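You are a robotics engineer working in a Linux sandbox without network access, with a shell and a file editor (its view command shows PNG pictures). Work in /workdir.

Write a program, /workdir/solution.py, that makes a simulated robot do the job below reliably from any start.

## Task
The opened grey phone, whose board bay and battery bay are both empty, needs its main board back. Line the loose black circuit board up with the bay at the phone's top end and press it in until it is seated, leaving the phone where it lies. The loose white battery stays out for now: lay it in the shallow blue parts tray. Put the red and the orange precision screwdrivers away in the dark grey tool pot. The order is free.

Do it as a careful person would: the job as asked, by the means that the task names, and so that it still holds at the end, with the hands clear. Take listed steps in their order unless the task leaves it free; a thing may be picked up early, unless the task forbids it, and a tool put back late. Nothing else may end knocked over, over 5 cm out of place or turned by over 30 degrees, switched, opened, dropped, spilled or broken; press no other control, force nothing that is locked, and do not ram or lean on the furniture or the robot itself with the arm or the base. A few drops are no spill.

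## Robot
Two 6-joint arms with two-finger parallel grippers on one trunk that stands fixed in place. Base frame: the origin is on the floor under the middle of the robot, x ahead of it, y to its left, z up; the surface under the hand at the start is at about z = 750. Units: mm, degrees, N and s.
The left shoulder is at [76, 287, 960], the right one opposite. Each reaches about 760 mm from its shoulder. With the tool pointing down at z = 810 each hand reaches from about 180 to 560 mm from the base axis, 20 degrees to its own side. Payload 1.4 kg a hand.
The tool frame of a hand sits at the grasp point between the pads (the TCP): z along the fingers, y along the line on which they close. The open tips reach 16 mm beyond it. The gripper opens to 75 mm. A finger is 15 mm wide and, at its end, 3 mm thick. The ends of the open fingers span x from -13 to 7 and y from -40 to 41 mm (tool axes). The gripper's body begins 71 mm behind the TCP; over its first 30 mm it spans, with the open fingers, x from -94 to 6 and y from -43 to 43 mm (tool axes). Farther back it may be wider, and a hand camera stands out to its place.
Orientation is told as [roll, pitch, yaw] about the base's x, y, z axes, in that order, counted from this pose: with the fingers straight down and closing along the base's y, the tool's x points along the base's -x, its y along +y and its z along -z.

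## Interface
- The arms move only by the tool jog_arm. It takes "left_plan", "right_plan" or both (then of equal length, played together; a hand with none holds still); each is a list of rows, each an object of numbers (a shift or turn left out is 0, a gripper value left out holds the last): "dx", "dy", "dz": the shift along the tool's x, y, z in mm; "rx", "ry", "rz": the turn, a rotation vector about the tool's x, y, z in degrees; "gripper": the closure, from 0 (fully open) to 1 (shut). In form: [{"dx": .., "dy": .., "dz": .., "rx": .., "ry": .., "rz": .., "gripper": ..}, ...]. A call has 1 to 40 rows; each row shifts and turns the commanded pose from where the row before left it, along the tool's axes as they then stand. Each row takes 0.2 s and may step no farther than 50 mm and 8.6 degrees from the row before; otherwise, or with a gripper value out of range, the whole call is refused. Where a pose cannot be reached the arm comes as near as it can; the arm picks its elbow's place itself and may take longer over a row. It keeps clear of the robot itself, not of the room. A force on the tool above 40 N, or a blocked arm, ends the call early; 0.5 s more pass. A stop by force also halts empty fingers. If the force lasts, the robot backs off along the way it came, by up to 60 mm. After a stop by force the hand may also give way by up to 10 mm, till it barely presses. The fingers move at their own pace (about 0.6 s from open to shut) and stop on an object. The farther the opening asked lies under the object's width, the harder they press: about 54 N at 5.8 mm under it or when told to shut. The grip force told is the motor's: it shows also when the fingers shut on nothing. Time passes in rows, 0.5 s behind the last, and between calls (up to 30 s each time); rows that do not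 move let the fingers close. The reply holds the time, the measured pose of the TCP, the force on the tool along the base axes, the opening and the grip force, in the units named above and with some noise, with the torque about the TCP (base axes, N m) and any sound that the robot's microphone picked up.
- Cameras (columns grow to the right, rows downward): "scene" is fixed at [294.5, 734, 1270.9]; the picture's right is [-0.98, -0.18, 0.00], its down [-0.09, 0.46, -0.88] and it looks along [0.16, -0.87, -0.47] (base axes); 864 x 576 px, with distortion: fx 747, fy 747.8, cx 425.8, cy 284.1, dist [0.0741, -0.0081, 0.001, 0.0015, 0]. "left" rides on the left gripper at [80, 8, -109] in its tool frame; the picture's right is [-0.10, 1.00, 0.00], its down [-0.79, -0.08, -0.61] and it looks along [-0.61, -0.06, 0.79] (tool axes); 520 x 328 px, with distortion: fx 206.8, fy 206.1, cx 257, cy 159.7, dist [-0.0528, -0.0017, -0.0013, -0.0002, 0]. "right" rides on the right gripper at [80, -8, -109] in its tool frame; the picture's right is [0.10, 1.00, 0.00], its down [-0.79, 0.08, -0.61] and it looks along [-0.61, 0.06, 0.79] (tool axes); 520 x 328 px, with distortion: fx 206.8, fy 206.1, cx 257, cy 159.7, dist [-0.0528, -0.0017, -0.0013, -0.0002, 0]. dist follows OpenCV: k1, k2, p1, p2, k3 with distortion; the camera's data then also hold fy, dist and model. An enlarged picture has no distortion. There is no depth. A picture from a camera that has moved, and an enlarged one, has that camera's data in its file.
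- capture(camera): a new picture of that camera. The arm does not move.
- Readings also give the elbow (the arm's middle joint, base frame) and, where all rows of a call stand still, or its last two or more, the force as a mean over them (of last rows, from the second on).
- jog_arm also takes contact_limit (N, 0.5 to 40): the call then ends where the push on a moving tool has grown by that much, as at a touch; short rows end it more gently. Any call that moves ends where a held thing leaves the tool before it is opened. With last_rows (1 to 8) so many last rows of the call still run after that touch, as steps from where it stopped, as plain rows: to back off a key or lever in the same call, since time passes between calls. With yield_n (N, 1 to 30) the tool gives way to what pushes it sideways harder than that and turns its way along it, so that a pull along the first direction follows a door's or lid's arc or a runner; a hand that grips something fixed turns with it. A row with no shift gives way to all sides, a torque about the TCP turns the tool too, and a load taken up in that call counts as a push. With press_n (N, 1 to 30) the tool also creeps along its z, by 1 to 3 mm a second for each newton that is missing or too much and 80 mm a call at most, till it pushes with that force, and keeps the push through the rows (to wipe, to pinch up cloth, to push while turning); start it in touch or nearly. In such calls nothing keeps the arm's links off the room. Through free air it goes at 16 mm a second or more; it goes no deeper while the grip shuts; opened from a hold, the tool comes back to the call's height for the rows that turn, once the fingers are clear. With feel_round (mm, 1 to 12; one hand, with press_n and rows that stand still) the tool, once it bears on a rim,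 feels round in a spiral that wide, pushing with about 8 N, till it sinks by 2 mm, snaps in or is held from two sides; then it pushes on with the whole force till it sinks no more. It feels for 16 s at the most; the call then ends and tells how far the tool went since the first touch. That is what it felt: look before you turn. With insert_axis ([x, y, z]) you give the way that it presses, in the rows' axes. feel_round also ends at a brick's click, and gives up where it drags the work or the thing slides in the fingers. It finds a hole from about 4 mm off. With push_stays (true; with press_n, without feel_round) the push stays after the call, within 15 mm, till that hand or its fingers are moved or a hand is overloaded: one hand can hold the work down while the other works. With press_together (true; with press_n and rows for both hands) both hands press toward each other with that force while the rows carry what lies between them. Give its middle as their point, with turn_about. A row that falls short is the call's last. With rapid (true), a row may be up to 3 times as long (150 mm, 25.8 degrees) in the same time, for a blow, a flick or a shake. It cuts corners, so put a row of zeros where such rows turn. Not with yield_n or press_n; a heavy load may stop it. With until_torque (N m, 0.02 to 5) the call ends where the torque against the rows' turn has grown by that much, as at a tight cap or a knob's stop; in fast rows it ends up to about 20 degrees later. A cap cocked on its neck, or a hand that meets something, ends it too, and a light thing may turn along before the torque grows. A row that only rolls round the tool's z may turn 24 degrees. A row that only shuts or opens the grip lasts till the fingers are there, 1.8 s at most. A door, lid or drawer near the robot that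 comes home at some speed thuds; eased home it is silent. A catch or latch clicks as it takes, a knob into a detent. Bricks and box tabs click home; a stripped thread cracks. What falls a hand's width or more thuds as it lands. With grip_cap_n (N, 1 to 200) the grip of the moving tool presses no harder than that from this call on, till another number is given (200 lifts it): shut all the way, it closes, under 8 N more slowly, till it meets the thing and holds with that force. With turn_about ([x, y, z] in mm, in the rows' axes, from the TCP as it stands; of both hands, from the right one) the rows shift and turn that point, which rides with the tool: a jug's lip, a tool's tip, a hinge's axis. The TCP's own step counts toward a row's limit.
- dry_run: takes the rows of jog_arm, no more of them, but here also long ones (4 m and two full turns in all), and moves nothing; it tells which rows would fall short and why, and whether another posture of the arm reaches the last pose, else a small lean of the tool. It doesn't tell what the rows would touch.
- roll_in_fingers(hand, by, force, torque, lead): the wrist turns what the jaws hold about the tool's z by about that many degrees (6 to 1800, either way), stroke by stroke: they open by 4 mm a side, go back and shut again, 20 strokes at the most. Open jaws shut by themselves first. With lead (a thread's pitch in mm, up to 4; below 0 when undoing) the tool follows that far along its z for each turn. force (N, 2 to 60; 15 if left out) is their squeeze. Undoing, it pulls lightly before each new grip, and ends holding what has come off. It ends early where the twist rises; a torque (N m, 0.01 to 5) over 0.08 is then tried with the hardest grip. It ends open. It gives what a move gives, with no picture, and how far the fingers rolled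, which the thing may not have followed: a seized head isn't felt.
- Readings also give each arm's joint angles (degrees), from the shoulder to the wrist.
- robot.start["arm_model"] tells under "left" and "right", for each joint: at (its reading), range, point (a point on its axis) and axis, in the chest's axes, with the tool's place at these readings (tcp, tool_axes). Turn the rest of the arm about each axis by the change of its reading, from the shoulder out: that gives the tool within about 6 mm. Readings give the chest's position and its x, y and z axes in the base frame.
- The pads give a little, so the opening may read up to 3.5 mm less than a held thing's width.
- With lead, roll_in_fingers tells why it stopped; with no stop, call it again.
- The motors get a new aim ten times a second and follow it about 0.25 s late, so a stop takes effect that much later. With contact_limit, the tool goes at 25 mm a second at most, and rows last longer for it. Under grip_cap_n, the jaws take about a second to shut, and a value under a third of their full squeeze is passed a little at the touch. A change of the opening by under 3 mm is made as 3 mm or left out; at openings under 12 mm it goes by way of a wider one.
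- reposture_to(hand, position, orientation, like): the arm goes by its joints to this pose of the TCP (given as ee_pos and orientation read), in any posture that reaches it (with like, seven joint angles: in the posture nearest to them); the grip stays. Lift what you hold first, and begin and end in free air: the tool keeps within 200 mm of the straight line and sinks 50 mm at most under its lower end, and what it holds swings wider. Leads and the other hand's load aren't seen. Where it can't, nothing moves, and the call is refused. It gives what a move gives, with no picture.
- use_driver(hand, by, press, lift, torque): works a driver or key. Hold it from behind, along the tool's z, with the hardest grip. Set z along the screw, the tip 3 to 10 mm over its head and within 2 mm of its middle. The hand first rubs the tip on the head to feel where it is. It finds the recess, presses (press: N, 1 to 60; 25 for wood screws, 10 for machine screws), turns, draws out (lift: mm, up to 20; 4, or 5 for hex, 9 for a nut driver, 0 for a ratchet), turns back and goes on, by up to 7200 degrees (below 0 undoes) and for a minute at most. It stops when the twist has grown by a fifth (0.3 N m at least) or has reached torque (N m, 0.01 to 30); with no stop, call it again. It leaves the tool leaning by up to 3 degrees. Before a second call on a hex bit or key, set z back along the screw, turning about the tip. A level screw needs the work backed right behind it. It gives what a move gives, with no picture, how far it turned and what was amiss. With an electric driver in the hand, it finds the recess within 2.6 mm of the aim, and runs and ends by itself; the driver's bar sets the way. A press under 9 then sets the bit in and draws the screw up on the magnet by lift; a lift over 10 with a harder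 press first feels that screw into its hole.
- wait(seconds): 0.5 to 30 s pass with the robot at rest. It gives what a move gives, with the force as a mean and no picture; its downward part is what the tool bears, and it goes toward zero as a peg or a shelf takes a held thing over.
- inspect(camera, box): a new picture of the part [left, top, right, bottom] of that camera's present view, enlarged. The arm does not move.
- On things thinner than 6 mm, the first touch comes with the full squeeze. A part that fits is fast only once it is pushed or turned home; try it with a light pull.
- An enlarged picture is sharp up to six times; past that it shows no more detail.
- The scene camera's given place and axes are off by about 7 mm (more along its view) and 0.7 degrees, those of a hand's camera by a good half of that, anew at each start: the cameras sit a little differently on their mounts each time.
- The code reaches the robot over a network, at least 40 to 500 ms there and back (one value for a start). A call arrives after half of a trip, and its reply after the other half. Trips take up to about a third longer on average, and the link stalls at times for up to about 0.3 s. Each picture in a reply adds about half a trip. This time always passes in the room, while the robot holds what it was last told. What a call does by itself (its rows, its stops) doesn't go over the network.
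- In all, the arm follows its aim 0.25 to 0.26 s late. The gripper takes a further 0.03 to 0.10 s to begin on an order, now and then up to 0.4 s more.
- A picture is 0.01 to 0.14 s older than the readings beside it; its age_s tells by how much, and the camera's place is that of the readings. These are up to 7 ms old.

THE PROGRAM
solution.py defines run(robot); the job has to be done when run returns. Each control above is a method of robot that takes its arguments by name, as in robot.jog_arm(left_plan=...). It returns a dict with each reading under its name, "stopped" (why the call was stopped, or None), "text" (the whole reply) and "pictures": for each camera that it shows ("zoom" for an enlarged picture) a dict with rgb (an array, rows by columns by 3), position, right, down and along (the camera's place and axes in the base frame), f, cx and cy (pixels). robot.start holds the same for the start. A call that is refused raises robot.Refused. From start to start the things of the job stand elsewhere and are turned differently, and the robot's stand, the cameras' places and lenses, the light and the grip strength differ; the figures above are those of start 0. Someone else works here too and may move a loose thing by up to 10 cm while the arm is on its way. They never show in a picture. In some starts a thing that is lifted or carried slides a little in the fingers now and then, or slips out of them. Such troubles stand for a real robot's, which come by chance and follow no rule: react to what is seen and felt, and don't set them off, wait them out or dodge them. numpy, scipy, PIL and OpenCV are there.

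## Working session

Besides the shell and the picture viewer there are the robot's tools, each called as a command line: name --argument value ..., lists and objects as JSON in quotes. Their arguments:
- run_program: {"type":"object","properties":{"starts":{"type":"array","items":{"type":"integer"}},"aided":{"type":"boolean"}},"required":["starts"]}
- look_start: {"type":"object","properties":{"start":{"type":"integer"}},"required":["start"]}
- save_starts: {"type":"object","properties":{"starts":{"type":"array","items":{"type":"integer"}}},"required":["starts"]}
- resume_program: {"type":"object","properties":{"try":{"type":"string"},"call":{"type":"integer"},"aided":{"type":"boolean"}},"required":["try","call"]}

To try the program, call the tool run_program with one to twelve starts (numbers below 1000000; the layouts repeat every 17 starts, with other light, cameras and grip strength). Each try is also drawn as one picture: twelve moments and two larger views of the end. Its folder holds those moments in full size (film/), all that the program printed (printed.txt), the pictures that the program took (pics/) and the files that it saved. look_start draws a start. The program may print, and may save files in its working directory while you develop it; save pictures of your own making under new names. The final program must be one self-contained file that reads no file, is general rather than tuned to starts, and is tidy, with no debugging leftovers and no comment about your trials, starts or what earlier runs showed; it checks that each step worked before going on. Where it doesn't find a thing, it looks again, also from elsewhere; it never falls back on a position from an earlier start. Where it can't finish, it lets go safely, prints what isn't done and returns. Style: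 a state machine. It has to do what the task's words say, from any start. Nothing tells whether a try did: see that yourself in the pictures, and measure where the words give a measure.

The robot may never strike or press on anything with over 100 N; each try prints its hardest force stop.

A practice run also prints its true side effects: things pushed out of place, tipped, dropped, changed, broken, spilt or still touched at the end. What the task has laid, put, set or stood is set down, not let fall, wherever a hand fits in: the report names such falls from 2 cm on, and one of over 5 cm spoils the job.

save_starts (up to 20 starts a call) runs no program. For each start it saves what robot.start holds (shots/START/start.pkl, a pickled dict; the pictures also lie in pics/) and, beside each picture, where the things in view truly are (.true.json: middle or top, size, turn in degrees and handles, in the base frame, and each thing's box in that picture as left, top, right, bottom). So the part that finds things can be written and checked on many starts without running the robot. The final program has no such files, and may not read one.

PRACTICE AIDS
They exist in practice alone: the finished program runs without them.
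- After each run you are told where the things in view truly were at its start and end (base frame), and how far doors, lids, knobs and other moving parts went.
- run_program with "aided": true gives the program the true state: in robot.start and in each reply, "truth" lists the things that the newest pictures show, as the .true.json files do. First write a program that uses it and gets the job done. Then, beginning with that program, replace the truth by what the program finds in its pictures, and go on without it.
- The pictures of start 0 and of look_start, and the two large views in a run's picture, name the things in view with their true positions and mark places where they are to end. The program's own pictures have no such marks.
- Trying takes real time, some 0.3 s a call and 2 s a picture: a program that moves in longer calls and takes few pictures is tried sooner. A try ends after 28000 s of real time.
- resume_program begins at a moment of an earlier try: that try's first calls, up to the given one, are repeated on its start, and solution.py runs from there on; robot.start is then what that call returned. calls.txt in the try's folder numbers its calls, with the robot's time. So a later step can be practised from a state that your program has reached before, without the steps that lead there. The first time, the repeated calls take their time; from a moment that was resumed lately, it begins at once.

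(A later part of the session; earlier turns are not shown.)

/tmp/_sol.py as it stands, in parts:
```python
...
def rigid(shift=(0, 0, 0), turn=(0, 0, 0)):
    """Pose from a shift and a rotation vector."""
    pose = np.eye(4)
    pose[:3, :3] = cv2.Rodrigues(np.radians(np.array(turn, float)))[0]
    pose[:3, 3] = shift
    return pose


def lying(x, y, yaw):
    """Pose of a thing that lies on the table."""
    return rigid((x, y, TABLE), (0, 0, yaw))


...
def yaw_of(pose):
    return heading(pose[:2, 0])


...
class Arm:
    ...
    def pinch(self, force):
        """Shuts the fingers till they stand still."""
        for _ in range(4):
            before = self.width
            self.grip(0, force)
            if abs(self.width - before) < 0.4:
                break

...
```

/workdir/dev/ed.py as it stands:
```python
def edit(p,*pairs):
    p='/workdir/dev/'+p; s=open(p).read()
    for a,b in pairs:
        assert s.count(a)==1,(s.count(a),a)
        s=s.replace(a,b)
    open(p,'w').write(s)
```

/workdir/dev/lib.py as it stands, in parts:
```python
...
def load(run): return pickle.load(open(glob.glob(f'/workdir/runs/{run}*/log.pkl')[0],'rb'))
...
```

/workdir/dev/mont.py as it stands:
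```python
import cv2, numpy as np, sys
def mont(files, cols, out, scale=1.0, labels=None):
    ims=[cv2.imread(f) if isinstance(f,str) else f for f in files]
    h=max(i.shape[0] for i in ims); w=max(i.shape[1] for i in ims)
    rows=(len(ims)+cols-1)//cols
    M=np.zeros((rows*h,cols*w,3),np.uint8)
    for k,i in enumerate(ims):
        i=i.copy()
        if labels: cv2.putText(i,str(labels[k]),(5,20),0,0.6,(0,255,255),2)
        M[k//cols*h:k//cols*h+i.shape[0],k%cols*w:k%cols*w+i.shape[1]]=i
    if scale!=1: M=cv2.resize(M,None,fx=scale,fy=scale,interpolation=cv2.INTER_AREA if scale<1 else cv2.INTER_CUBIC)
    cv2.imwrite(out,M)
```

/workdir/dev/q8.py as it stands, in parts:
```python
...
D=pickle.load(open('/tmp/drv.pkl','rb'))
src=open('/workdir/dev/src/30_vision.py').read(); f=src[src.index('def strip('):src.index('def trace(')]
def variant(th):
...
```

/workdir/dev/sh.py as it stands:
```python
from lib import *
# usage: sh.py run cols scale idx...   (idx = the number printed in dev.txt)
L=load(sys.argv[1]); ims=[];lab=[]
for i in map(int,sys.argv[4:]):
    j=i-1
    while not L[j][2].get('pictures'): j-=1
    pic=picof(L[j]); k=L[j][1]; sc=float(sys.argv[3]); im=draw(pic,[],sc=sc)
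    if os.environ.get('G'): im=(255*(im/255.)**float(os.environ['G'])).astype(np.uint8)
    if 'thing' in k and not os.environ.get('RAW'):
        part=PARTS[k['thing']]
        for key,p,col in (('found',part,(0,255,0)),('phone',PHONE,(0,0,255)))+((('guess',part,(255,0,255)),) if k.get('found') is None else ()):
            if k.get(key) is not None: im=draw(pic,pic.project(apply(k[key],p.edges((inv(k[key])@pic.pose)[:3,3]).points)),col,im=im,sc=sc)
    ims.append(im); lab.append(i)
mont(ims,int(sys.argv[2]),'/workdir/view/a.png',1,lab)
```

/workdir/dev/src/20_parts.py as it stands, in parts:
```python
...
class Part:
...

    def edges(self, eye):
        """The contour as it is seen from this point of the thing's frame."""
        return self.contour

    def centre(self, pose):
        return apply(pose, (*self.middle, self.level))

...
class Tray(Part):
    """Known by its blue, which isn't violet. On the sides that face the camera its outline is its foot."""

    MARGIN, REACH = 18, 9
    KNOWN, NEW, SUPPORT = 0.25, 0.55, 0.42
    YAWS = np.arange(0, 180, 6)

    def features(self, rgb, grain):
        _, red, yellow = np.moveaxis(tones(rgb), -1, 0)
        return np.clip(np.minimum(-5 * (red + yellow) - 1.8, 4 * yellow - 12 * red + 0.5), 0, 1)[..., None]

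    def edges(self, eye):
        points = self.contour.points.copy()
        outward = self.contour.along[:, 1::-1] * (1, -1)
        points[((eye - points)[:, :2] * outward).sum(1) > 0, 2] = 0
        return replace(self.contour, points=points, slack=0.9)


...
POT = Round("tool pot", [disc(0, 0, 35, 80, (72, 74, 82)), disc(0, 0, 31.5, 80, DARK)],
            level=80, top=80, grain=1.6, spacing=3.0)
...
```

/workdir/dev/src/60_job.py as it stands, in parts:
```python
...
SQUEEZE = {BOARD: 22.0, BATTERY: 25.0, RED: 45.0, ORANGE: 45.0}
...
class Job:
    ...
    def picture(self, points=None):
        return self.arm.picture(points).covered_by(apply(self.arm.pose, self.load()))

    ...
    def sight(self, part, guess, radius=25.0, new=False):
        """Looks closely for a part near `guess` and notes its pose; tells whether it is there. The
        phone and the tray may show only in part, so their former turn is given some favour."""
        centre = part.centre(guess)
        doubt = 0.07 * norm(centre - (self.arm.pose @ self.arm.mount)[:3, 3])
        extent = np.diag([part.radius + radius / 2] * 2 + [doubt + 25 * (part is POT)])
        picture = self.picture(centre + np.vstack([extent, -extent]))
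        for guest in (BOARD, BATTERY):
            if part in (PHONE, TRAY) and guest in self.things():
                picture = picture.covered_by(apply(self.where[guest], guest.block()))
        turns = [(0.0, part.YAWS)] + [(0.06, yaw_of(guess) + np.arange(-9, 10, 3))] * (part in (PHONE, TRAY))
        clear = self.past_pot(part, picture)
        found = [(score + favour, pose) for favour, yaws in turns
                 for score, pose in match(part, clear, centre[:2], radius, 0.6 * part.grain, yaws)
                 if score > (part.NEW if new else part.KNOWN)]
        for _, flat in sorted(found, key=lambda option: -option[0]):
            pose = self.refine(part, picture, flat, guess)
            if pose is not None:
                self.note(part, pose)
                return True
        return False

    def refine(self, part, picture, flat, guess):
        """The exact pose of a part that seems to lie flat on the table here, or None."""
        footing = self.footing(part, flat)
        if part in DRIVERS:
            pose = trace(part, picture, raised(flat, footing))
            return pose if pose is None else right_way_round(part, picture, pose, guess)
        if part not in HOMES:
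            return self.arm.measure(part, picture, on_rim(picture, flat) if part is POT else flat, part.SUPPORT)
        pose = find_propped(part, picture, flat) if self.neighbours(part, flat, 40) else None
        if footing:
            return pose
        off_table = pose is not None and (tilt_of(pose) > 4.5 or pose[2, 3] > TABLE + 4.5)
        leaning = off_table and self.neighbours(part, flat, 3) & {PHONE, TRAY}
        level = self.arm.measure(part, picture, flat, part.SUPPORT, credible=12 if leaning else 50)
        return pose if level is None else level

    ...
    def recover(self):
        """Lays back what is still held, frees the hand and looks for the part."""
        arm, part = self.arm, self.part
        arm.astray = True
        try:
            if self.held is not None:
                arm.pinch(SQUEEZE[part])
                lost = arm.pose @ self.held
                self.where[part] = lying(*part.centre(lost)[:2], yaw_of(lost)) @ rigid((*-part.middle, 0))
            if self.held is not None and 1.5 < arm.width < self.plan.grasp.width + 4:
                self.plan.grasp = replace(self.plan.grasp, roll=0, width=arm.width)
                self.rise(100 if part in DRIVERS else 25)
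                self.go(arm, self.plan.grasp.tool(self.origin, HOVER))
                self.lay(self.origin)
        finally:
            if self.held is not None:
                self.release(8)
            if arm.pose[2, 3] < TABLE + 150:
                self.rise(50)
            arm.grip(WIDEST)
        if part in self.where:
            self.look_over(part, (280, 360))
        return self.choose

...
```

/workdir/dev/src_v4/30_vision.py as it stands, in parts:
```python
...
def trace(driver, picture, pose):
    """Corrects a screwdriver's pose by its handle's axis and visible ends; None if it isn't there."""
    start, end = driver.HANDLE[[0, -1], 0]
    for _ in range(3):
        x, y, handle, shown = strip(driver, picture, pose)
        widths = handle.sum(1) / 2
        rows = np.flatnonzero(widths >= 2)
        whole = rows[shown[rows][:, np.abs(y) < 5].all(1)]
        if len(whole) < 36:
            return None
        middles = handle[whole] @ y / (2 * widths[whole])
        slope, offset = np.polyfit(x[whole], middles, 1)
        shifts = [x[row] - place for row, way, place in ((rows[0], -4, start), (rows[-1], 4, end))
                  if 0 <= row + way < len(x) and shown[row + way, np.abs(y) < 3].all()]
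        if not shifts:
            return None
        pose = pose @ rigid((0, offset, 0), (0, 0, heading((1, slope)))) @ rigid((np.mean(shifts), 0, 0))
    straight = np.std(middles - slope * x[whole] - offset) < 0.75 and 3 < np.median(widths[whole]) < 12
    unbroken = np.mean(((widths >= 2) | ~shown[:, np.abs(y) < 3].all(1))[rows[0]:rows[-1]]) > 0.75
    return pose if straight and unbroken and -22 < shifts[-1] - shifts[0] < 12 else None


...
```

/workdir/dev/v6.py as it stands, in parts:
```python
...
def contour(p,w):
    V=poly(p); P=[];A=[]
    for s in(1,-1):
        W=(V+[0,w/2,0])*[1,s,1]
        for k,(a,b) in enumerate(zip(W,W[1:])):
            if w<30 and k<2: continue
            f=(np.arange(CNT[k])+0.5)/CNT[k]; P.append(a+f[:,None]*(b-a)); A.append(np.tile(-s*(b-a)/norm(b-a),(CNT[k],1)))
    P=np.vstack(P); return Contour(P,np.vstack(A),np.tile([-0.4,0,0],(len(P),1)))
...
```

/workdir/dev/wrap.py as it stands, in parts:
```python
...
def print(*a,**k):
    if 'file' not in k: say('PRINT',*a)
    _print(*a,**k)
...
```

```bash
cd /workdir/dev; cat > _e.py <<'E'
from ed import edit
edit('src/20_parts.py',
('''    KNOWN, NEW, SUPPORT = 0.25, 0.55, 0.42
''','''    KNOWN, NEW = 0.2, 0.55
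'''),
('''    def edges(self, eye):
        """The contour as it is seen from this point of the thing's frame."""
''','''    def support(self, score):
        """The share of the edges that must be found after a match with this score."""
        return self.SUPPORT

    def edges(self, eye):
        """The contour as it is seen from this point of the thing's frame."""
'''),
('''    def edges(self, eye):
        points = self.contour.points.copy()
''','''    def support(self, score):
        """The foot may be lost in shadow, so a clear match needs fewer edges."""
        return 0.42 if score > 0.68 else self.SUPPORT

    def edges(self, eye):
        points = self.contour.points.copy()
'''))
edit('src/30_vision.py',
('''    return pose if straight and unbroken and -22 < shifts[-1] - shifts[0] < 12 else None
''','''    eye = (inv(pose) @ picture.pose)[:3, 3]
    behind_cap = 22 + 3 * abs((eye[0] - x.mean()) / eye[2])
    return pose if straight and unbroken and -behind_cap < shifts[-1] - shifts[0] < 12 else None
'''))
edit('src/60_job.py',
('''        found = [(score + favour, pose) for favour, yaws in turns
''','''        found = [(score + favour, score, pose) for favour, yaws in turns
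'''),
('''        for _, flat in sorted(found, key=lambda option: -option[0]):
            pose = self.refine(part, picture, flat, guess)
''','''        for _, score, flat in sorted(found, key=lambda option: -option[0]):
            pose = self.refine(part, picture, flat, guess, part.support(score))
'''),
('def refine(self, part, picture, flat, guess):','def refine(self, part, picture, flat, guess, least):'),
('if part is POT else flat, part.SUPPORT)','if part is POT else flat, least)'),
('picture, flat, part.SUPPORT, credible','picture, flat, least, credible'),
('''                arm.pinch(SQUEEZE[part])
                lost = arm.pose @ self.held
                self.where[part] = lying(*part.centre(lost)[:2], yaw_of(lost)) @ rigid((*-part.middle, 0))
''','''                lost = arm.pose @ self.held
                self.where[part] = lying(*part.centre(lost)[:2], yaw_of(lost)) @ rigid((*-part.middle, 0))
                arm.pinch(SQUEEZE[part])
'''))
E
python3 _e.py; rm _e.py; cd ..; dev/mk.sh; python3 dev/lint.py; dev/mk.sh wrap; rm -rf runs/0[0-2]*/pics runs/0[0-2]*/film
```

```text
unused support {'score'}
unused edges {'eye'}
unused features {'grain'}
2011 lines
```

run_program --starts '[412,413,414,415,416,417,418,419,420,421,422,423]' --aided true

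```text
start 412: the program ran to its end; ended at 591 s after 433 calls; force stops 0; side effects: none; picture: runs/048_start412/film.png
truly, at the start (base frame, mm): red precision screwdriver middle [499.0, 256.0, 754.0], turned -90.0 degrees; grey tool pot middle [734.0, 286.0, 790.0], turned 53.0 degrees; orange precision screwdriver middle [614.0, -20.0, 755.0], turned -8.0 degrees; white phone battery middle [630.0, -99.0, 752.0], turned 0.0 degrees; blue parts tray top [533.0, -227.0, 752.0], turned -140.0 degrees; opened grey phone middle [432.0, 20.0, 753.0], turned -90.0 degrees; loudspeaker module middle [368.0, 0.0, 754.0], turned -90.0 degrees; blue parts tray middle [533.0, -227.0, 758.0], turned -137.0 degrees
truly, at the end (base frame, mm): red precision screwdriver middle [736.0, 287.0, 796.0], turned 92.0 degrees; grey tool pot middle [735.0, 286.0, 790.0], turned 53.0 degrees; orange precision screwdriver middle [741.0, 295.0, 798.0], turned 104.0 degrees; white phone battery middle [538.0, -231.0, 756.0], turned -47.0 degrees; blue parts tray top [536.0, -230.0, 752.0], turned -140.0 degrees; opened grey phone middle [432.0, 20.0, 753.0], turned -90.0 degrees
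truly, parts that move: grey phone power key slides from 0 (shut) to 1 (open) mm: -0 at the start, -0 to -0 on the way, -0 at the end; clear swing hood turns from 0 (shut) to 72 (open) degrees: -0 at the start, -0 to -0 on the way, -0 at the end; watch bracelet end turns from 0 (shut) to 100 (open) degrees: -0 at the start, -0 to -0 on the way, -0 at the end
line_up: stopped in row 9 (left hand): the held thing left the tool; the commanded pose is now the measured one
the main board has snapped into its bay
the red screwdriver stands in the pot
the orange screwdriver stands in the pot
lay_in_tray: stopped in row 4 (right hand): the held thing left the tool; the commanded pose is now the measured one
the battery lies flat in the tray
all is done

start 413: the program ran to its end; ended at 379 s after 246 calls; force stops 0; side effects: none; picture: runs/048_start413/film.png
truly, at the start (base frame, mm): red precision screwdriver middle [299.0, 256.0, 754.0], turned -90.0 degrees; grey tool pot middle [480.0, 243.0, 790.0], turned -172.0 degrees; orange precision screwdriver middle [414.0, -21.0, 755.0], turned -8.0 degrees; white phone battery middle [430.0, -99.0, 752.0], turned 0.0 degrees; blue parts tray top [324.0, -246.0, 752.0], turned -146.0 degrees; opened grey phone middle [232.0, 20.0, 753.0], turned -90.0 degrees; loudspeaker module middle [168.0, 0.0, 754.0], turned -90.0 degrees; black main board middle [419.0, 160.0, 752.0], turned -90.0 degrees; blue parts tray middle [324.0, -246.0, 758.0], turned -142.0 degrees; blue bottle cap middle [538.0, 429.0, 1061.0], turned -50.0 degrees; large water bottle middle [538.0, 429.0, 907.0], turned -50.0 degrees; used tissue wad middle [596.0, -51.0, 753.0]; short side strap middle [522.0, -309.0,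 757.0]; steel wristwatch middle [732.0, 212.0, 899.0], turned -62.0 degrees; green main board middle [616.0, -150.0, 755.0], turned 112.0 degrees
truly, at the end (base frame, mm): red precision screwdriver middle [488.0, 241.0, 796.0], turned -28.0 degrees; grey tool pot middle [485.0, 242.0, 790.0], turned -172.0 degrees; orange precision screwdriver middle [483.0, 246.0, 798.0], turned -54.0 degrees; white phone battery middle [320.0, -242.0, 756.0], turned -52.0 degrees; blue parts tray top [324.0, -246.0, 752.0], turned -146.0 degrees; opened grey phone middle [232.0, 20.0, 753.0], turned -90.0 degrees; blue bottle cap middle [538.0, 429.0, 1061.0], turned -50.0 degrees; large water bottle middle [538.0, 429.0, 907.0], turned -50.0 degrees; blue parts tray middle [324.0, -246.0, 758.0], turned -142.0 degrees; black head mount plate middle [524.0, -345.0, 758.0], turned -86.0 degrees; light blue taped cable middle [536.0, -503.0, 713.0]; short side strap middle [522.0, -309.0, 757.0]
truly, parts that move: clear swing hood turns from 0 (shut) to 72 (open) degrees: -0 at the start, -0 to -0 on the way, -0 at the end; watch bracelet end turns from 0 (shut) to 100 (open) degrees: -0 at the start, -0 to -0 on the way, -0 at the end; grey phone power key slides from 0 (shut) to 1 (open) mm: -0 at the start, -0 to -0 on the way, -0 at the end
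the main board has snapped into its bay
the red screwdriver stands in the pot
the orange screwdriver stands in the pot
lay_in_tray: stopped in row 6 (right hand): the held thing left the tool; the commanded pose is now the measured one
the battery lies flat in the tray
all is done

start 414: the program ran to its end; ended at 305 s after 236 calls; force stops 0; side effects: none; picture: runs/048_start414/film.png
truly, at the start (base frame, mm): red precision screwdriver middle [399.0, 206.0, 754.0], turned -90.0 degrees; grey tool pot middle [588.0, 258.0, 790.0], turned 66.0 degrees; orange precision screwdriver middle [514.0, -71.0, 755.0], turned -8.0 degrees; white phone battery middle [530.0, -149.0, 752.0], turned 0.0 degrees; blue parts tray top [329.0, -238.0, 752.0], turned -178.0 degrees; opened grey phone middle [332.0, -30.0, 753.0], turned -90.0 degrees; loudspeaker module middle [268.0, -50.0, 754.0], turned -90.0 degrees; blue parts tray middle [329.0, -238.0, 758.0], turned -175.0 degrees; black main board middle [519.0, 110.0, 752.0], turned -90.0 degrees; blue bottle cap middle [638.0, 379.0, 1061.0], turned -50.0 degrees; large water bottle middle [638.0, 379.0, 907.0], turned -50.0 degrees
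truly, at the end (base frame, mm): red precision screwdriver middle [595.0, 257.0, 796.0], turned -103.0 degrees; grey tool pot middle [592.0, 258.0, 790.0], turned 66.0 degrees; orange precision screwdriver middle [589.0, 261.0, 798.0], turned -19.0 degrees; white phone battery middle [329.0, -240.0, 756.0], turned -85.0 degrees; blue parts tray top [329.0, -238.0, 752.0], turned -178.0 degrees; opened grey phone middle [329.0, -30.0, 753.0], turned -89.0 degrees; blue parts tray middle [329.0, -238.0, 758.0], turned -175.0 degrees; blue bottle cap middle [638.0, 379.0, 1061.0], turned -50.0 degrees
truly, parts that move: black phone power key slides from 0 (shut) to 1 (open) mm: -0 at the start, -0 to -0 on the way, -0 at the end; clear swing hood turns from 0 (shut) to 72 (open) degrees: -0 at the start, -0 to -0 on the way, -0 at the end; grey phone power key slides from 0 (shut) to 1 (open) mm: -0 at the start, -0 to -0 on the way, -0 at the end
the main board has snapped into its bay
the red screwdriver stands in the pot
the orange screwdriver stands in the pot
the battery lies flat in the tray
all is done

start 415: the program ran to its end; ended at 266 s after 220 calls; force stops 0; side effects: none; picture: runs/048_start415/film.png
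truly, at the start (base frame, mm): red precision screwdriver middle [299.0, 306.0, 754.0], turned -90.0 degrees; grey tool pot middle [486.0, 320.0, 790.0], turned 8.0 degrees; orange precision screwdriver middle [414.0, 30.0, 755.0], turned -8.0 degrees; white phone battery middle [430.0, -49.0, 752.0], turned 0.0 degrees; blue parts tray top [258.0, -124.0, 752.0], turned 156.0 degrees; opened grey phone middle [232.0, 70.0, 753.0], turned -90.0 degrees; black head mount plate middle [524.0, -294.0, 758.0], turned -86.0 degrees; short side strap middle [522.0, -259.0, 757.0]; black head strap middle [568.0, -296.0, 759.0]; blue parts tray middle [258.0, -124.0, 758.0], turned 159.0 degrees; light blue taped cable middle [536.0, -453.0, 713.0]; black main board middle [419.0, 210.0, 752.0], turned -90.0 degrees; purple back cover middle [665.0, -214.0, 758.0], turned 89.0 degrees; dark blue phone middle [664.0, -205.0, 754.0], turned 90.0 degrees; green main board middle [616.0, -100.0, 755.0], turned 112.0 degrees; blue bottle cap middle [538.0, 479.0, 1061.0], turned -50.0 degrees
truly, at the end (base frame, mm): grey tool pot middle [489.0, 320.0, 790.0], turned 8.0 degrees; white phone battery middle [260.0, -127.0, 756.0], turned -111.0 degrees; blue parts tray top [258.0, -124.0, 752.0], turned 156.0 degrees; opened grey phone middle [232.0, 70.0, 753.0], turned -90.0 degrees; blue bottle cap middle [538.0, 479.0, 1061.0], turned -50.0 degrees; large water bottle middle [538.0, 479.0, 907.0], turned -50.0 degrees; light blue taped cable middle [536.0, -453.0, 713.0]
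truly, parts that move: watch bracelet end turns from 0 (shut) to 100 (open) degrees: -0 at the start, -0 to -0 on the way, -0 at the end; clear swing hood turns from 0 (shut) to 72 (open) degrees: -0 at the start, -0 to -0 on the way, -0 at the end; black phone power key slides from 0 (shut) to 1 (open) mm: -0 at the start, -0 to -0 on the way, -0 at the end; blue phone power key slides from 0 (shut) to 1 (open) mm: -0 at the start, -0 to -0 on the way, -0 at the end; grey phone power key slides from 0 (shut) to 1 (open) mm: -0 at the start, -0 to -0 on the way, -0 at the end
the main board has snapped into its bay
the red screwdriver stands in the pot
the orange screwdriver stands in the pot
the battery lies flat in the tray
all is done

start 416: the program ran to its end; ended at 467 s after 291 calls; force stops 0; side effects: none; picture: runs/048_start416/film.png
truly, at the start (base frame, mm): red precision screwdriver middle [349.0, 156.0, 754.0], turned -90.0 degrees; grey tool pot middle [602.0, 167.0, 790.0], turned 59.0 degrees; orange precision screwdriver middle [464.0, -121.0, 755.0], turned -8.0 degrees; white phone battery middle [480.0, -199.0, 752.0], turned 0.0 degrees; blue parts tray top [299.0, -297.0, 752.0], turned -63.0 degrees; opened grey phone middle [282.0, -80.0, 753.0], turned -90.0 degrees; loudspeaker module middle [218.0, -100.0, 754.0], turned -90.0 degrees; blue parts tray middle [299.0, -297.0, 758.0], turned -60.0 degrees; black main board middle [469.0, 60.0, 752.0], turned -90.0 degrees; blue bottle cap middle [588.0, 329.0, 1061.0], turned -50.0 degrees; used tissue wad middle [646.0, -151.0, 753.0]; large water bottle middle [588.0, 329.0, 907.0], turned -50.0 degrees
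truly, at the end (base frame, mm): red precision screwdriver middle [605.0, 168.0, 796.0], turned 46.0 degrees; grey tool pot middle [603.0, 167.0, 790.0], turned 59.0 degrees; orange precision screwdriver middle [606.0, 176.0, 798.0], turned 114.0 degrees; white phone battery middle [296.0, -298.0, 756.0], turned -150.0 degrees; blue parts tray top [299.0, -297.0, 752.0], turned -63.0 degrees; opened grey phone middle [282.0, -81.0, 753.0], turned -91.0 degrees; blue parts tray middle [299.0, -297.0, 758.0], turned -60.0 degrees; blue bottle cap middle [588.0, 329.0, 1061.0], turned -50.0 degrees; large water bottle middle [588.0, 329.0, 907.0], turned -50.0 degrees
truly, parts that move: clear swing hood turns from 0 (shut) to 72 (open) degrees: -0 at the start, -0 to -0 on the way, -0 at the end; watch bracelet end turns from 0 (shut) to 100 (open) degrees: -0 at the start, -0 to -0 on the way, -0 at the end
line_up: stopped in row 8 (left hand): the held thing left the tool; the commanded pose is now the measured one
the main board has snapped into its bay
the red screwdriver stands in the pot
the orange screwdriver stands in the pot
the battery lies flat in the tray
all is done

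start 417: the program ran to its end; ended at 302 s after 231 calls; force stops 0; side effects: none; picture: runs/048_start417/film.png
truly, at the start (base frame, mm): red precision screwdriver middle [299.0, 156.0, 754.0], turned -90.0 degrees; grey tool pot middle [502.0, 164.0, 790.0], turned 50.0 degrees; orange precision screwdriver middle [414.0, -121.0, 755.0], turned -8.0 degrees; white phone battery middle [430.0, -199.0, 752.0], turned 0.0 degrees; blue parts tray top [386.0, -320.0, 752.0], turned -26.0 degrees; opened grey phone middle [232.0, -80.0, 753.0], turned -90.0 degrees; blue bottle cap middle [538.0, 329.0, 1061.0], turned -50.0 degrees; loudspeaker module middle [168.0, -100.0, 754.0], turned -90.0 degrees; large water bottle middle [538.0, 329.0, 907.0], turned -50.0 degrees; blue parts tray middle [386.0, -320.0, 758.0], turned -23.0 degrees; black main board middle [419.0, 60.0, 752.0], turned -90.0 degrees; used tissue wad middle [596.0, -151.0, 753.0]; short side strap middle [522.0, -409.0, 757.0]; green main board middle [616.0, -250.0, 755.0], turned 112.0 degrees; black head mount plate middle [524.0, -445.0, 758.0], turned -86.0 degrees
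truly, at the end (base frame, mm): red precision screwdriver middle [504.0, 168.0, 796.0], turned -102.0 degrees; grey tool pot middle [503.0, 165.0, 790.0], turned 50.0 degrees; orange precision screwdriver middle [497.0, 164.0, 799.0], turned 110.0 degrees; white phone battery middle [386.0, -322.0, 756.0], turned -113.0 degrees; blue parts tray top [386.0, -320.0, 752.0], turned -26.0 degrees; opened grey phone middle [232.0, -80.0, 753.0], turned -90.0 degrees; blue parts tray middle [386.0, -320.0, 758.0], turned -23.0 degrees; blue bottle cap middle [538.0, 329.0, 1061.0], turned -50.0 degrees; large water bottle middle [538.0, 329.0, 907.0], turned -50.0 degrees; black head mount plate middle [524.0, -445.0, 758.0], turned -86.0 degrees; short side strap middle [522.0, -409.0, 757.0]; warmer switch middle [487.0, 764.0, 783.0], slid to -0.0 (shut 0.0, open 16.0); black head strap middle [568.0, -447.0, 759.0]
truly, parts that move: warmer switch slides from 0 (shut) to 16 (open) mm: -0 at the start, -0 to -0 on the way, -0 at the end; clear swing hood turns from 0 (shut) to 72 (open) degrees: -0 at the start, -0 to -0 on the way, -0 at the end; watch bracelet end turns from 0 (shut) to 100 (open) degrees: -0 at the start, -0 to -0 on the way, -0 at the end; grey phone power key slides from 0 (shut) to 1 (open) mm: -0 at the start, -0 to -0 on the way, -0 at the end
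the main board has snapped into its bay
the red screwdriver stands in the pot
the orange screwdriver stands in the pot
the battery lies flat in the tray
all is done

start 418: the program ran to its end; ended at 355 s after 234 calls; force stops 0; side effects: none; picture: runs/048_start418/film.png
truly, at the start (base frame, mm): red precision screwdriver middle [449.0, 206.0, 754.0], turned -90.0 degrees; grey tool pot middle [733.0, 230.0, 790.0], turned -115.0 degrees; orange precision screwdriver middle [564.0, -71.0, 755.0], turned -8.0 degrees; white phone battery middle [580.0, -149.0, 752.0], turned 0.0 degrees; blue parts tray top [392.0, -188.0, 752.0], turned -85.0 degrees; opened grey phone middle [382.0, -30.0, 753.0], turned -90.0 degrees; loudspeaker module middle [318.0, -50.0, 754.0], turned -90.0 degrees; blue parts tray middle [392.0, -188.0, 758.0], turned -82.0 degrees; black main board middle [569.0, 110.0, 752.0], turned -90.0 degrees
truly, at the end (base frame, mm): red precision screwdriver middle [735.0, 233.0, 796.0], turned -69.0 degrees; grey tool pot middle [734.0, 230.0, 790.0], turned -115.0 degrees; orange precision screwdriver middle [732.0, 247.0, 799.0], turned -32.0 degrees; white phone battery middle [391.0, -186.0, 756.0], turned 9.0 degrees; blue parts tray top [392.0, -188.0, 752.0], turned -85.0 degrees; opened grey phone middle [382.0, -30.0, 753.0], turned -90.0 degrees
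truly, parts that move: grey phone power key slides from 0 (shut) to 1 (open) mm: -0 at the start, -0 to -0 on the way, -0 at the end; clear swing hood turns from 0 (shut) to 72 (open) degrees: -0 at the start, -0 to -0 on the way, -0 at the end; watch bracelet end turns from 0 (shut) to 100 (open) degrees: -0 at the start, -0 to -0 on the way, -0 at the end
the main board has snapped into its bay
the red screwdriver stands in the pot
the orange screwdriver stands in the pot
the battery lies flat in the tray
all is done

start 419: the program ran to its end; ended at 343 s after 275 calls; force stops 0; side effects: none; picture: runs/048_start419/film.png
truly, at the start (base frame, mm): red precision screwdriver middle [399.0, 306.0, 754.0], turned -90.0 degrees; grey tool pot middle [735.0, 345.0, 790.0], turned -101.0 degrees; orange precision screwdriver middle [514.0, 30.0, 755.0], turned -8.0 degrees; white phone battery middle [530.0, -49.0, 752.0], turned 0.0 degrees; blue parts tray top [377.0, -94.0, 752.0], turned 88.0 degrees; opened grey phone middle [332.0, 70.0, 753.0], turned -90.0 degrees; blue parts tray middle [377.0, -94.0, 758.0], turned 92.0 degrees; black head mount plate middle [624.0, -294.0, 758.0], turned -86.0 degrees; short side strap middle [622.0, -259.0, 757.0]; black head strap middle [668.0, -296.0, 759.0]; light blue taped cable middle [636.0, -453.0, 713.0]; loudspeaker module middle [268.0, 50.0, 754.0], turned -90.0 degrees; black main board middle [519.0, 210.0, 752.0], turned -90.0 degrees; purple back cover middle [765.0, -214.0, 758.0], turned 89.0 degrees; green main board middle [716.0, -100.0, 755.0], turned 112.0 degrees; dark blue phone middle [764.0, -205.0, 754.0], turned 90.0 degrees
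truly, at the end (base frame, mm): red precision screwdriver middle [739.0, 344.0, 796.0], turned -133.0 degrees; grey tool pot middle [736.0, 346.0, 790.0], turned -101.0 degrees; orange precision screwdriver middle [740.0, 353.0, 798.0], turned 118.0 degrees; white phone battery middle [376.0, -94.0, 756.0], turned -178.0 degrees; blue parts tray top [377.0, -94.0, 752.0], turned 88.0 degrees; opened grey phone middle [332.0, 70.0, 753.0], turned -90.0 degrees; blue bottle cap middle [638.0, 479.0, 1061.0], turned -50.0 degrees
truly, parts that move: clear swing hood turns from 0 (shut) to 72 (open) degrees: -0 at the start, -0 to -0 on the way, -0 at the end; watch bracelet end turns from 0 (shut) to 100 (open) degrees: -0 at the start, -0 to -0 on the way, -0 at the end; grey phone power key slides from 0 (shut) to 1 (open) mm: -0 at the start, -0 to -0 on the way, -0 at the end
the main board has snapped into its bay
the red screwdriver stands in the pot
the orange screwdriver stands in the pot
lay_in_tray: stopped in row 15 (right hand): the held thing left the tool; the commanded pose is now the measured one
the battery lies flat in the tray
all is done

start 420: the program ran to its end; ended at 450 s after 258 calls; force stops 0; side effects: none; picture: runs/048_start420/film.png
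truly, at the start (base frame, mm): red precision screwdriver middle [349.0, 156.0, 754.0], turned -90.0 degrees; grey tool pot middle [585.0, 201.0, 790.0], turned 32.0 degrees; orange precision screwdriver middle [464.0, -120.0, 755.0], turned -8.0 degrees; white phone battery middle [480.0, -199.0, 752.0], turned 0.0 degrees; blue parts tray top [310.0, -340.0, 752.0], turned -74.0 degrees; opened grey phone middle [282.0, -80.0, 753.0], turned -90.0 degrees; loudspeaker module middle [218.0, -100.0, 754.0], turned -90.0 degrees; blue parts tray middle [310.0, -340.0, 758.0], turned -70.0 degrees; black main board middle [469.0, 60.0, 752.0], turned -90.0 degrees; blue bottle cap middle [588.0, 329.0, 1061.0], turned -50.0 degrees; short side strap middle [572.0, -409.0, 757.0]
truly, at the end (base frame, mm): grey tool pot middle [585.0, 202.0, 790.0], turned 32.0 degrees; orange precision screwdriver middle [582.0, 208.0, 799.0], turned 64.0 degrees; white phone battery middle [307.0, -344.0, 756.0], turned -161.0 degrees; blue parts tray top [308.0, -341.0, 752.0], turned -74.0 degrees; opened grey phone middle [281.0, -78.0, 753.0], turned -87.0 degrees; blue parts tray middle [308.0, -341.0, 758.0], turned -70.0 degrees; black head mount plate middle [574.0, -444.0, 758.0], turned -86.0 degrees; short side strap middle [572.0, -409.0, 757.0]; blue bottle cap middle [588.0, 329.0, 1061.0], turned -50.0 degrees
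truly, parts that move: clear swing hood turns from 0 (shut) to 72 (open) degrees: -0 at the start, -0 to -0 on the way, -0 at the end; grey phone power key slides from 0 (shut) to 1 (open) mm: -0 at the start, -0 to -0 on the way, -0 at the end; watch bracelet end turns from 0 (shut) to 100 (open) degrees: -0 at the start, -0 to -0 on the way, -0 at the end
line_up: stopped in row 3 (left hand): the held thing left the tool; the commanded pose is now the measured one
the main board has snapped into its bay
the red screwdriver stands in the pot
the orange screwdriver stands in the pot
the battery lies flat in the tray
all is done

start 421: the program ran to its end; ended at 380 s after 293 calls; force stops 0; side effects: none; picture: runs/048_start421/film.png
truly, at the start (base frame, mm): red precision screwdriver middle [399.0, 206.0, 754.0], turned -90.0 degrees; grey tool pot middle [596.0, 254.0, 790.0], turned -74.0 degrees; orange precision screwdriver middle [514.0, -71.0, 755.0], turned -8.0 degrees; white phone battery middle [530.0, -149.0, 752.0], turned 0.0 degrees; blue parts tray top [407.0, -206.0, 752.0], turned -44.0 degrees; opened grey phone middle [332.0, -30.0, 753.0], turned -90.0 degrees; loudspeaker module middle [268.0, -50.0, 754.0], turned -90.0 degrees; blue parts tray middle [407.0, -206.0, 758.0], turned -40.0 degrees; blue bottle cap middle [638.0, 379.0, 1061.0], turned -50.0 degrees; black main board middle [519.0, 110.0, 752.0], turned -90.0 degrees; large water bottle middle [638.0, 379.0, 907.0], turned -50.0 degrees
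truly, at the end (base frame, mm): red precision screwdriver middle [603.0, 258.0, 796.0], turned -140.0 degrees; grey tool pot middle [601.0, 256.0, 790.0], turned -75.0 degrees; orange precision screwdriver middle [597.0, 268.0, 797.0], turned -63.0 degrees; white phone battery middle [407.0, -207.0, 756.0], turned -130.0 degrees; blue parts tray top [407.0, -206.0, 752.0], turned -44.0 degrees; opened grey phone middle [325.0, -34.0, 753.0], turned -92.0 degrees; blue parts tray middle [407.0, -206.0, 758.0], turned -40.0 degrees
truly, parts that move: clear swing hood turns from 0 (shut) to 72 (open) degrees: -0 at the start, -0 to -0 on the way, -0 at the end; watch bracelet end turns from 0 (shut) to 100 (open) degrees: -0 at the start, -0 to -0 on the way, -0 at the end
the main board has snapped into its bay
the red screwdriver stands in the pot
the orange screwdriver stands in the pot
the battery lies flat in the tray
all is done

start 422: the program ran to its end; ended at 293 s after 203 calls; force stops 0; side effects: none; picture: runs/048_start422/film.png
truly, at the start (base frame, mm): red precision screwdriver middle [349.0, 206.0, 754.0], turned -90.0 degrees; grey tool pot middle [567.0, 181.0, 790.0], turned -178.0 degrees; orange precision screwdriver middle [464.0, -70.0, 755.0], turned -8.0 degrees; white phone battery middle [480.0, -149.0, 752.0], turned 0.0 degrees; blue parts tray top [332.0, -296.0, 752.0], turned -85.0 degrees; opened grey phone middle [282.0, -30.0, 753.0], turned -90.0 degrees; loudspeaker module middle [218.0, -50.0, 754.0], turned -90.0 degrees; blue bottle cap middle [588.0, 379.0, 1061.0], turned -50.0 degrees; blue parts tray middle [332.0, -296.0, 758.0], turned -81.0 degrees; large water bottle middle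 [588.0, 379.0, 907.0], turned -50.0 degrees; black main board middle [469.0, 110.0, 752.0], turned -90.0 degrees
truly, at the end (base frame, mm): red precision screwdriver middle [568.0, 177.0, 796.0], turned 16.0 degrees; grey tool pot middle [567.0, 182.0, 790.0], turned -178.0 degrees; orange precision screwdriver middle [564.0, 192.0, 796.0], turned 107.0 degrees; white phone battery middle [327.0, -299.0, 756.0], turned -171.0 degrees; blue parts tray top [325.0, -298.0, 752.0], turned -84.0 degrees; opened grey phone middle [282.0, -30.0, 753.0], turned -90.0 degrees; blue parts tray middle [325.0, -298.0, 758.0], turned -80.0 degrees; blue bottle cap middle [588.0, 379.0, 1061.0], turned -50.0 degrees; large water bottle middle [588.0, 379.0, 907.0], turned -50.0 degrees
truly, parts that move: clear swing hood turns from 0 (shut) to 72 (open) degrees: -0 at the start, -0 to -0 on the way, -0 at the end; black phone power key slides from 0 (shut) to 1 (open) mm: -0 at the start, -0 to -0 on the way, -0 at the end
the main board has snapped into its bay
the red screwdriver stands in the pot
the orange screwdriver stands in the pot
lay_in_tray: stopped in row 26 (right hand): the held thing left the tool; the commanded pose is now the measured one
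the battery lies flat in the tray
all is done

start 423: the program ran to its end; ended at 413 s after 262 calls; force stops 0; side effects: none; picture: runs/048_start423/film.png
truly, at the start (base frame, mm): red precision screwdriver middle [299.0, 206.0, 754.0], turned -90.0 degrees; grey tool pot middle [518.0, 208.0, 790.0], turned 102.0 degrees; orange precision screwdriver middle [414.0, -71.0, 755.0], turned -8.0 degrees; white phone battery middle [430.0, -149.0, 752.0], turned 0.0 degrees; blue parts tray top [301.0, -267.0, 752.0], turned -77.0 degrees; opened grey phone middle [232.0, -30.0, 753.0], turned -90.0 degrees; loudspeaker module middle [168.0, -50.0, 754.0], turned -90.0 degrees; blue bottle cap middle [538.0, 379.0, 1061.0], turned -50.0 degrees; blue parts tray middle [301.0, -267.0, 758.0], turned -74.0 degrees; large water bottle middle [538.0, 379.0, 907.0], turned -50.0 degrees; black main board middle [419.0, 110.0, 752.0], turned -90.0 degrees; used tissue wad middle [596.0, -101.0, 753.0]; short side strap middle [522.0, -359.0, 757.0]
truly, at the end (base frame, mm): red precision screwdriver middle [519.0, 219.0, 796.0], turned -167.0 degrees; grey tool pot middle [522.0, 215.0, 790.0], turned 100.0 degrees; orange precision screwdriver middle [526.0, 207.0, 796.0], turned 145.0 degrees; white phone battery middle [297.0, -271.0, 756.0], turned -163.0 degrees; blue parts tray top [301.0, -267.0, 752.0], turned -77.0 degrees; opened grey phone middle [233.0, -29.0, 753.0], turned -90.0 degrees; blue parts tray middle [301.0, -267.0, 758.0], turned -74.0 degrees; blue bottle cap middle [538.0, 379.0, 1061.0], turned -50.0 degrees; large water bottle middle [538.0, 379.0, 907.0], turned -50.0 degrees; black head mount plate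 middle [524.0, -395.0, 758.0], turned -86.0 degrees; short side strap middle [522.0, -359.0, 757.0]; light blue taped cable middle [536.0, -553.0, 713.0]; black head strap middle [568.0, -397.0, 759.0]
truly, parts that move: clear swing hood turns from 0 (shut) to 72 (open) degrees: -0 at the start, -0 to -0 on the way, -0 at the end; watch bracelet end turns from 0 (shut) to 100 (open) degrees: -0 at the start, -0 to -0 on the way, -0 at the end
the main board has snapped into its bay
the red screwdriver stands in the pot
the orange screwdriver stands in the pot
lay_in_tray: stopped in row 1 (right hand): the held thing left the tool; the commanded pose is now the measured one
the battery lies flat in the tray
all is done
```

```bash
cd /workdir; python3 dev/s.py 048 | tr -d '\n' | sed 's/048_start/\n/g' | sed 's/ *[0-9]* PRINT the [a-z ]*\(bay\|pot\|tray\)//g; s/stopped in row [0-9]* ([a-z ]*): the held thing left the tool[^|]*RECOVER/SLIP/g; s/   */ /g' | cut -c1-330; echo; awk '/LOCATE main/{f=1} /LOCATE red/{f=0} f' runs/048_start421/dev.txt | grep -v scenepot | cut -c1-220
```

```text
412 | B@57: a t lu 70 PRINT line_up: SLIP a t lu cb p snap25 cb | R@150: n n n n n n n n VISIT_POT a t ln a t pot cp | O@235: a t t a t (h-) ln a a t pot cp | T@320: a REVIEW a REVIEW FETCH a REVIEW FETCH a n t tray 394 PRINT lay_in_tray: SLIP n a n t tray ct FINISH 434 PRINT all is done 
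413 | B@23: a t lu cb p snap18 cb | R@89: VISIT_POT a t (h-) ln a t pot cp | O@147: a t ln a t pot cp | T@204: a t tray 226 PRINT lay_in_tray: SLIP a VISIT_HOME ct FINISH 247 PRINT all is done 
414 | B@19: a t lu cb p snap13 cb | R@88: VISIT_POT a t ln a t pot cp | O@145: a t ln a t pot cp | T@207: a t tray ct FINISH 237 PRINT all is done 
415 | B@33: a t lu cb p snap18 cb | R@74: VISIT_POT a t (h-) ln a t pot cp | O@141: a t t pot cp | T@189: a t tray ct FINISH 221 PRINT all is done 
416 | B@23: a t lu 39 PRINT line_up: SLIP a t lu cb p snap17 cb | R@136: VISIT_POT a t ln a t pot cp | O@201: a a t ln a t pot cp | T@264: a t tray ct FINISH 292 PRINT all is done 
417 | B@30: a t lu cb p snap18 cb | R@68: VISIT_POT a t ln a t pot cp | O@132: a t t ln a t pot cp | T@201: a t tray ct FINISH 232 PRINT all is done 
418 | B@38: a t lu cb p snap18 cb | R@80: VISIT_POT a t ln a t pot cp | O@140: a t ln a t pot cp | T@201: a t tray ct FINISH 235 PRINT all is done 
419 | B@34: a t lu cb p snap16 cb | R@90: VISIT_POT a t ln a t pot cp | O@153: a t ln a t pot cp | T@215: a t tray 230 PRINT lay_in_tray: SLIP a n t tray ct FINISH 276 PRINT all is done 
420 | B@25: a t lu 61 PRINT line_up: SLIP a VISIT_HOME cb p snap17 cb | R@95: VISIT_POT a t ln a t pot cp | O@157: a a t ln a t pot cp | T@224: a a t tray ct FINISH 259 PRINT all is done 
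421 | B@34: a t n lu cb a t lu cb p snap22 cb | R@131: VISIT_POT a t ln a t pot cp | O@191: a a t (h-) ln a t pot cp | T@257: a a t tray ct FINISH 294 PRINT all is done 
422 | B@23: a t lu cb p snap15 cb | R@58: VISIT_POT a t (h-) ln a t pot cp | O@120: a t pot cp | T@152: a t tray 165 PRINT lay_in_tray: SLIP a t tray ct FINISH 204 PRINT all is done 
423 | B@25: a t lu cb p snap21 cb | R@75: VISIT_POT a t ln a t t pot cp | O@148: a a t t ln a t pot cp | T@222: a t tray 243 PRINT lay_in_tray: SLIP a VISIT_HOME ct FINISH 263 PRINT all is done 

 34 LOCATE main board
 34 APPROACH main board
 34   plan ('left', Grasp(cost=0.7, along=0, yaw=0, lean=7, roll=0, width=64.5, opening=75.0, across=0.0, up=0.0), 'None')
 38   sight l main board OK m 0.80 sup 0.93 sh 1.00 X0 [536.0 107.7 750.0 | 0.0 0.0 -0.1]err [17.  -2.3] true [519, 110, 752] y-90 t0
 38 TAKE main board
 40   sight l main board NO m 0.45 sup 0.20 sh 0.63 X0 [536.  107.7 751.5]
 41    wide main board 0.81(524,109) 0.39(580,-2) 0.39(570,131)
 42   sight l main board OK m 0.75 sup 0.68 sh 1.00 X10 [531.6 108.9 750.0 | 0.0 0.0 -0.3]err [12.6 -1.1] true [519, 110, 752] y-90 t0
 48   touch [-1.1  0.8  2. ] [2.6, -0.3, 5.4]
 51   hand True m 0.66 sup 0.83 sh 0.89 w 64.1 [5.2 0.2 0.4 | 0.5 -0.5 -0.7] err [18.3 -2.1] true [516, 111, 776] y-91 t1
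 51 LINE_UP main board
 54   sight l phone OK m 0.44 sup 0.94 sh 0.71 X1 [383.1 -32.8 750.0 | 0.0 0.0 -1.8]err [7.7 0.8] true [325, -32, 753] y-92 t0
 56   bay [0.4 1.4 23.1 | -0.2 1.9 0.6] sup 0.83 sh 0.90 ph sup 0.14 sh 0.55 X4 (array([-4.,  4., 17.]), 1.0, 2, [767.0, 773.0])
 59   bay [0.5 -0.2 10.4 | 0.0 -1.5 0.3] sup 0.68 sh 0.90 ph sup 0.70 sh 0.48 X6 (array([-5.,  2.,  5.]), 0.0, 0, [756.0, 761.0])
 71   bay [0.9 -0.5 11.3 | -0.3 0.1 0.0] sup 0.73 sh 0.90 ph sup 0.71 sh 0.48 X10 (array([-5.,  1.,  5.]), 0.0, 0, [756.0, 761.0])
 77   bay [0.4 0.1 10.0 | -0.3 -0.2 -0.1] sup 0.73 sh 0.90 ph sup 0.69 sh 0.48 X5 (array([-5.,  1.,  5.]), 0.0, 0, [756.0, 761.0])
 77   release [380.5 -32.5 775.9 | -0.5 -7.1 -1.3] 64.3
 81 CHECK_BAY main board
 82   bay [1.5 -0.6 9.8 | -0.0 0.3 -0.1] sup 0.83 sh 1.00 ph sup 0.00 sh 0.29 X1 (array([-4.,  2.,  5.]), 0.0, 1, [755.0, 761.0])
 82 APPROACH main board
 82   plan ('right', Grasp(cost=2.7, along=12.45, yaw=0, lean=0, roll=0, width=18, opening=28, across=17.55, up=2.0), 'None')
 87   sight r tray OK m 0.91 sup 0.96 sh 1.00 X2 [391.5 -213.6 750.0 | 0.0 0.0 139.6]err [-15.5  -7.6] true [407, -206, 758] y-40 t0
 88   sight r main board OK m 0.73 sup 0.89 sh 1.00 [356.3 -31.6 763.3 | 0.5 2.0 -2.7]err [-14.7   0.4] true [371, -32, 758] y-92 t1
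 88 TAKE main board
 90   sight r main board OK m 0.73 sup 0.84 sh 0.99 [356.8 -31.2 763.5 | 0.7 1.2 -2.7]err [-14.2   0.8] true [371, -32, 758] y-92 t1
 95   touch [-0.4 -1.3 -1.2] [2.5, 2.3, 3.3]
 98   hand True m 0.75 sup 0.94 sh 0.95 w 16.8 [0.5 -0.2 -0.3 | 0.1 -0.1 0.2] err [-13.6  -0.2] true [371, -32, 785] y-92 t1
 98 LINE_UP main board
101   sight r phone OK m 0.32 sup 0.99 sh 0.59 X8 [362.6 -39.0 750.0 | 0.0 0.0 -3.4]err [-12.7  -2. ] true [325, -34, 753] y-92 t0
103   bay [2.4 -1.7 22.3 | 0.4 -0.7 0.0] sup 0.94 sh 0.94 ph sup 0.99 sh 0.55 X3 (array([ 3., -4., 21.]), 0.0, 2, [770.0, 777.0])
111   bay [0.2 0.5 9.1 | 0.0 -0.1 -0.0] sup 0.85 sh 0.94 ph sup 0.93 sh 0.50 X0 (array([ 0., -1.,  8.]), 0.0, 1, [758.0, 763.0])
111   release [376.6 -20.0 777.6 | -0.1 0.4 -3.4] 16.8
115 CHECK_BAY main board
116   bay [-0.0 0.0 5.1 | 0.2 -1.4 0.3] sup 0.78 sh 0.99 ph sup 0.84 sh 0.48 X0 (array([ 0., -3.,  3.]), 0.0, 0, [754.0, 759.0])
116 PRESS main board
121   touch [-0.9 -1.5 -2. ] [-5.7, -3.2, 4.8]
127    !! ['heard: snap'] [-1.0, 0.0, 22.0]
130 CHECK_BAY main board
131   bay [0.2 -0.1 3.9 | -0.5 -2.9 -0.0] sup 0.78 sh 1.00 ph sup 0.93 sh 0.43 X0 (array([ 0., -2.,  2.]), 0.0, 0, [753.0, 757.0])
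131 PRINT the main board has snapped into its bay
```

```bash
cd /workdir/dev; cat > _t.py <<'E'
from lib import *
for run in ('048_start421','048_start420','048_start414'):
  L=load(run); last=None; print(run)
  for i,e in enumerate(L[:140]):
    for t in e[2].get('truth',[]):
        if 'opened grey' in t['name'] and 'goal' not in t['name'] and 'centre' in t:
            v=(tuple(t['centre']),t['yaw'])
            if v!=last: print(' ',i+1,e[0],v); last=v
L=load('048_start421')
for i in range(34,60):
    e=L[i]; r=e[2]; print(i+1,e[0],len(e[1].get('left_plan',[])),r.get('left_ee_pos'),r.get('left_orientation'),r.get('left_wrist_force'),r.get('left_grip_width'))
E
python3 _t.py; rm _t.py; python3 sh.py 048_start421 3 1.2 38 40 42 51 54 56 59 77 82
```

```text
048_start421
  1 start ((332.0, -30.0, 753.0), -90.0)
  52 jog_arm ((325.0, -32.0, 753.0), -92.0)
  78 jog_arm ((325.0, -34.0, 753.0), -92.0)
  112 jog_arm ((325.0, -33.0, 753.0), -92.0)
  125 jog_arm ((325.0, -34.0, 753.0), -92.0)
048_start420
  1 start ((282.0, -80.0, 753.0), -90.0)
  50 jog_arm ((280.0, -81.0, 753.0), -90.0)
  52 jog_arm ((282.0, -81.0, 753.0), -89.0)
  53 jog_arm ((281.0, -81.0, 753.0), -89.0)
  61 jog_arm ((281.0, -78.0, 753.0), -87.0)
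048_start414
  1 start ((332.0, -30.0, 753.0), -90.0)
  43 jog_arm ((330.0, -30.0, 753.0), -89.0)
  48 jog_arm ((328.0, -30.0, 753.0), -89.0)
  57 jog_arm ((329.0, -30.0, 753.0), -89.0)
35 jog_arm 17 [514.8, 119.9, 809.4] [1.1, -3.3, 3.1] [0.2, 0.3, -0.4] 75.0
36 inspect 0 None None None None
37 jog_arm 2 [514.6, 120.0, 809.2] [1.1, -3.3, 3.1] [-3.5, 2.0, 0.4] 75.0
38 inspect 0 None None None None
39 jog_arm 5 [518.5, 111.5, 781.1] [1.8, -1.9, 1.3] [5.8, -2.4, -0.5] 75.0
40 inspect 0 None None None None
41 capture 0 None None None None
42 inspect 0 None None None None
43 jog_arm 1 [527.8, 109.6, 779.0] [0.1, -5.3, 1.1] [3.2, -0.2, 2.1] 75.0
44 jog_arm 1 [519.8, 111.8, 780.6] [0.7, -4.2, 0.9] [-12.6, 4.8, 1.3] 75.0
45 jog_arm 1 [517.3, 113.8, 773.6] [1.1, -3.0, 1.2] [4.1, -1.7, 0.3] 75.0
46 jog_arm 1 [518.5, 112.7, 772.0] [1.0, -3.3, 0.7] [-11.1, 4.7, 0.7] 75.0
47 jog_arm 5 [519.1, 113.1, 767.2] [0.9, -3.4, 1.0] [-3.6, 0.9, 2.9] 75.0
48 jog_arm 1 [518.4, 113.4, 766.6] [0.7, -3.4, 1.0] [2.6, -0.3, 5.4] 75.0
49 jog_arm 2 [518.9, 112.3, 766.5] [0.6, -3.2, 1.0] [-0.9, -0.5, 4.7] 64.1
50 jog_arm 6 [517.4, 112.4, 792.3] [0.9, -2.6, 0.9] [4.4, -2.0, -1.6] 64.1
51 inspect 0 None None None None
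52 jog_arm 9 [406.7, -11.5, 786.5] [2.8, -2.8, 3.6] [-2.1, 2.7, -2.5] 64.3
53 inspect 0 None None None None
54 inspect 0 None None None None
55 jog_arm 7 [369.6, -22.6, 786.9] [1.8, -3.4, 0.5] [4.7, -3.4, -0.8] 64.3
56 inspect 0 None None None None
57 jog_arm 5 [368.4, -24.4, 774.3] [1.6, -5.2, -0.3] [3.1, -2.4, 0.5] 64.3
58 jog_arm 1 [368.8, -23.9, 773.7] [1.8, -5.4, -0.1] [-2.0, 4.3, 2.3] 64.3
59 inspect 0 None None None None
60 jog_arm 3 [369.0, -23.8, 774.1] [2.1, -4.4, -0.2] [-3.8, 2.9, 1.8] 64.3
```

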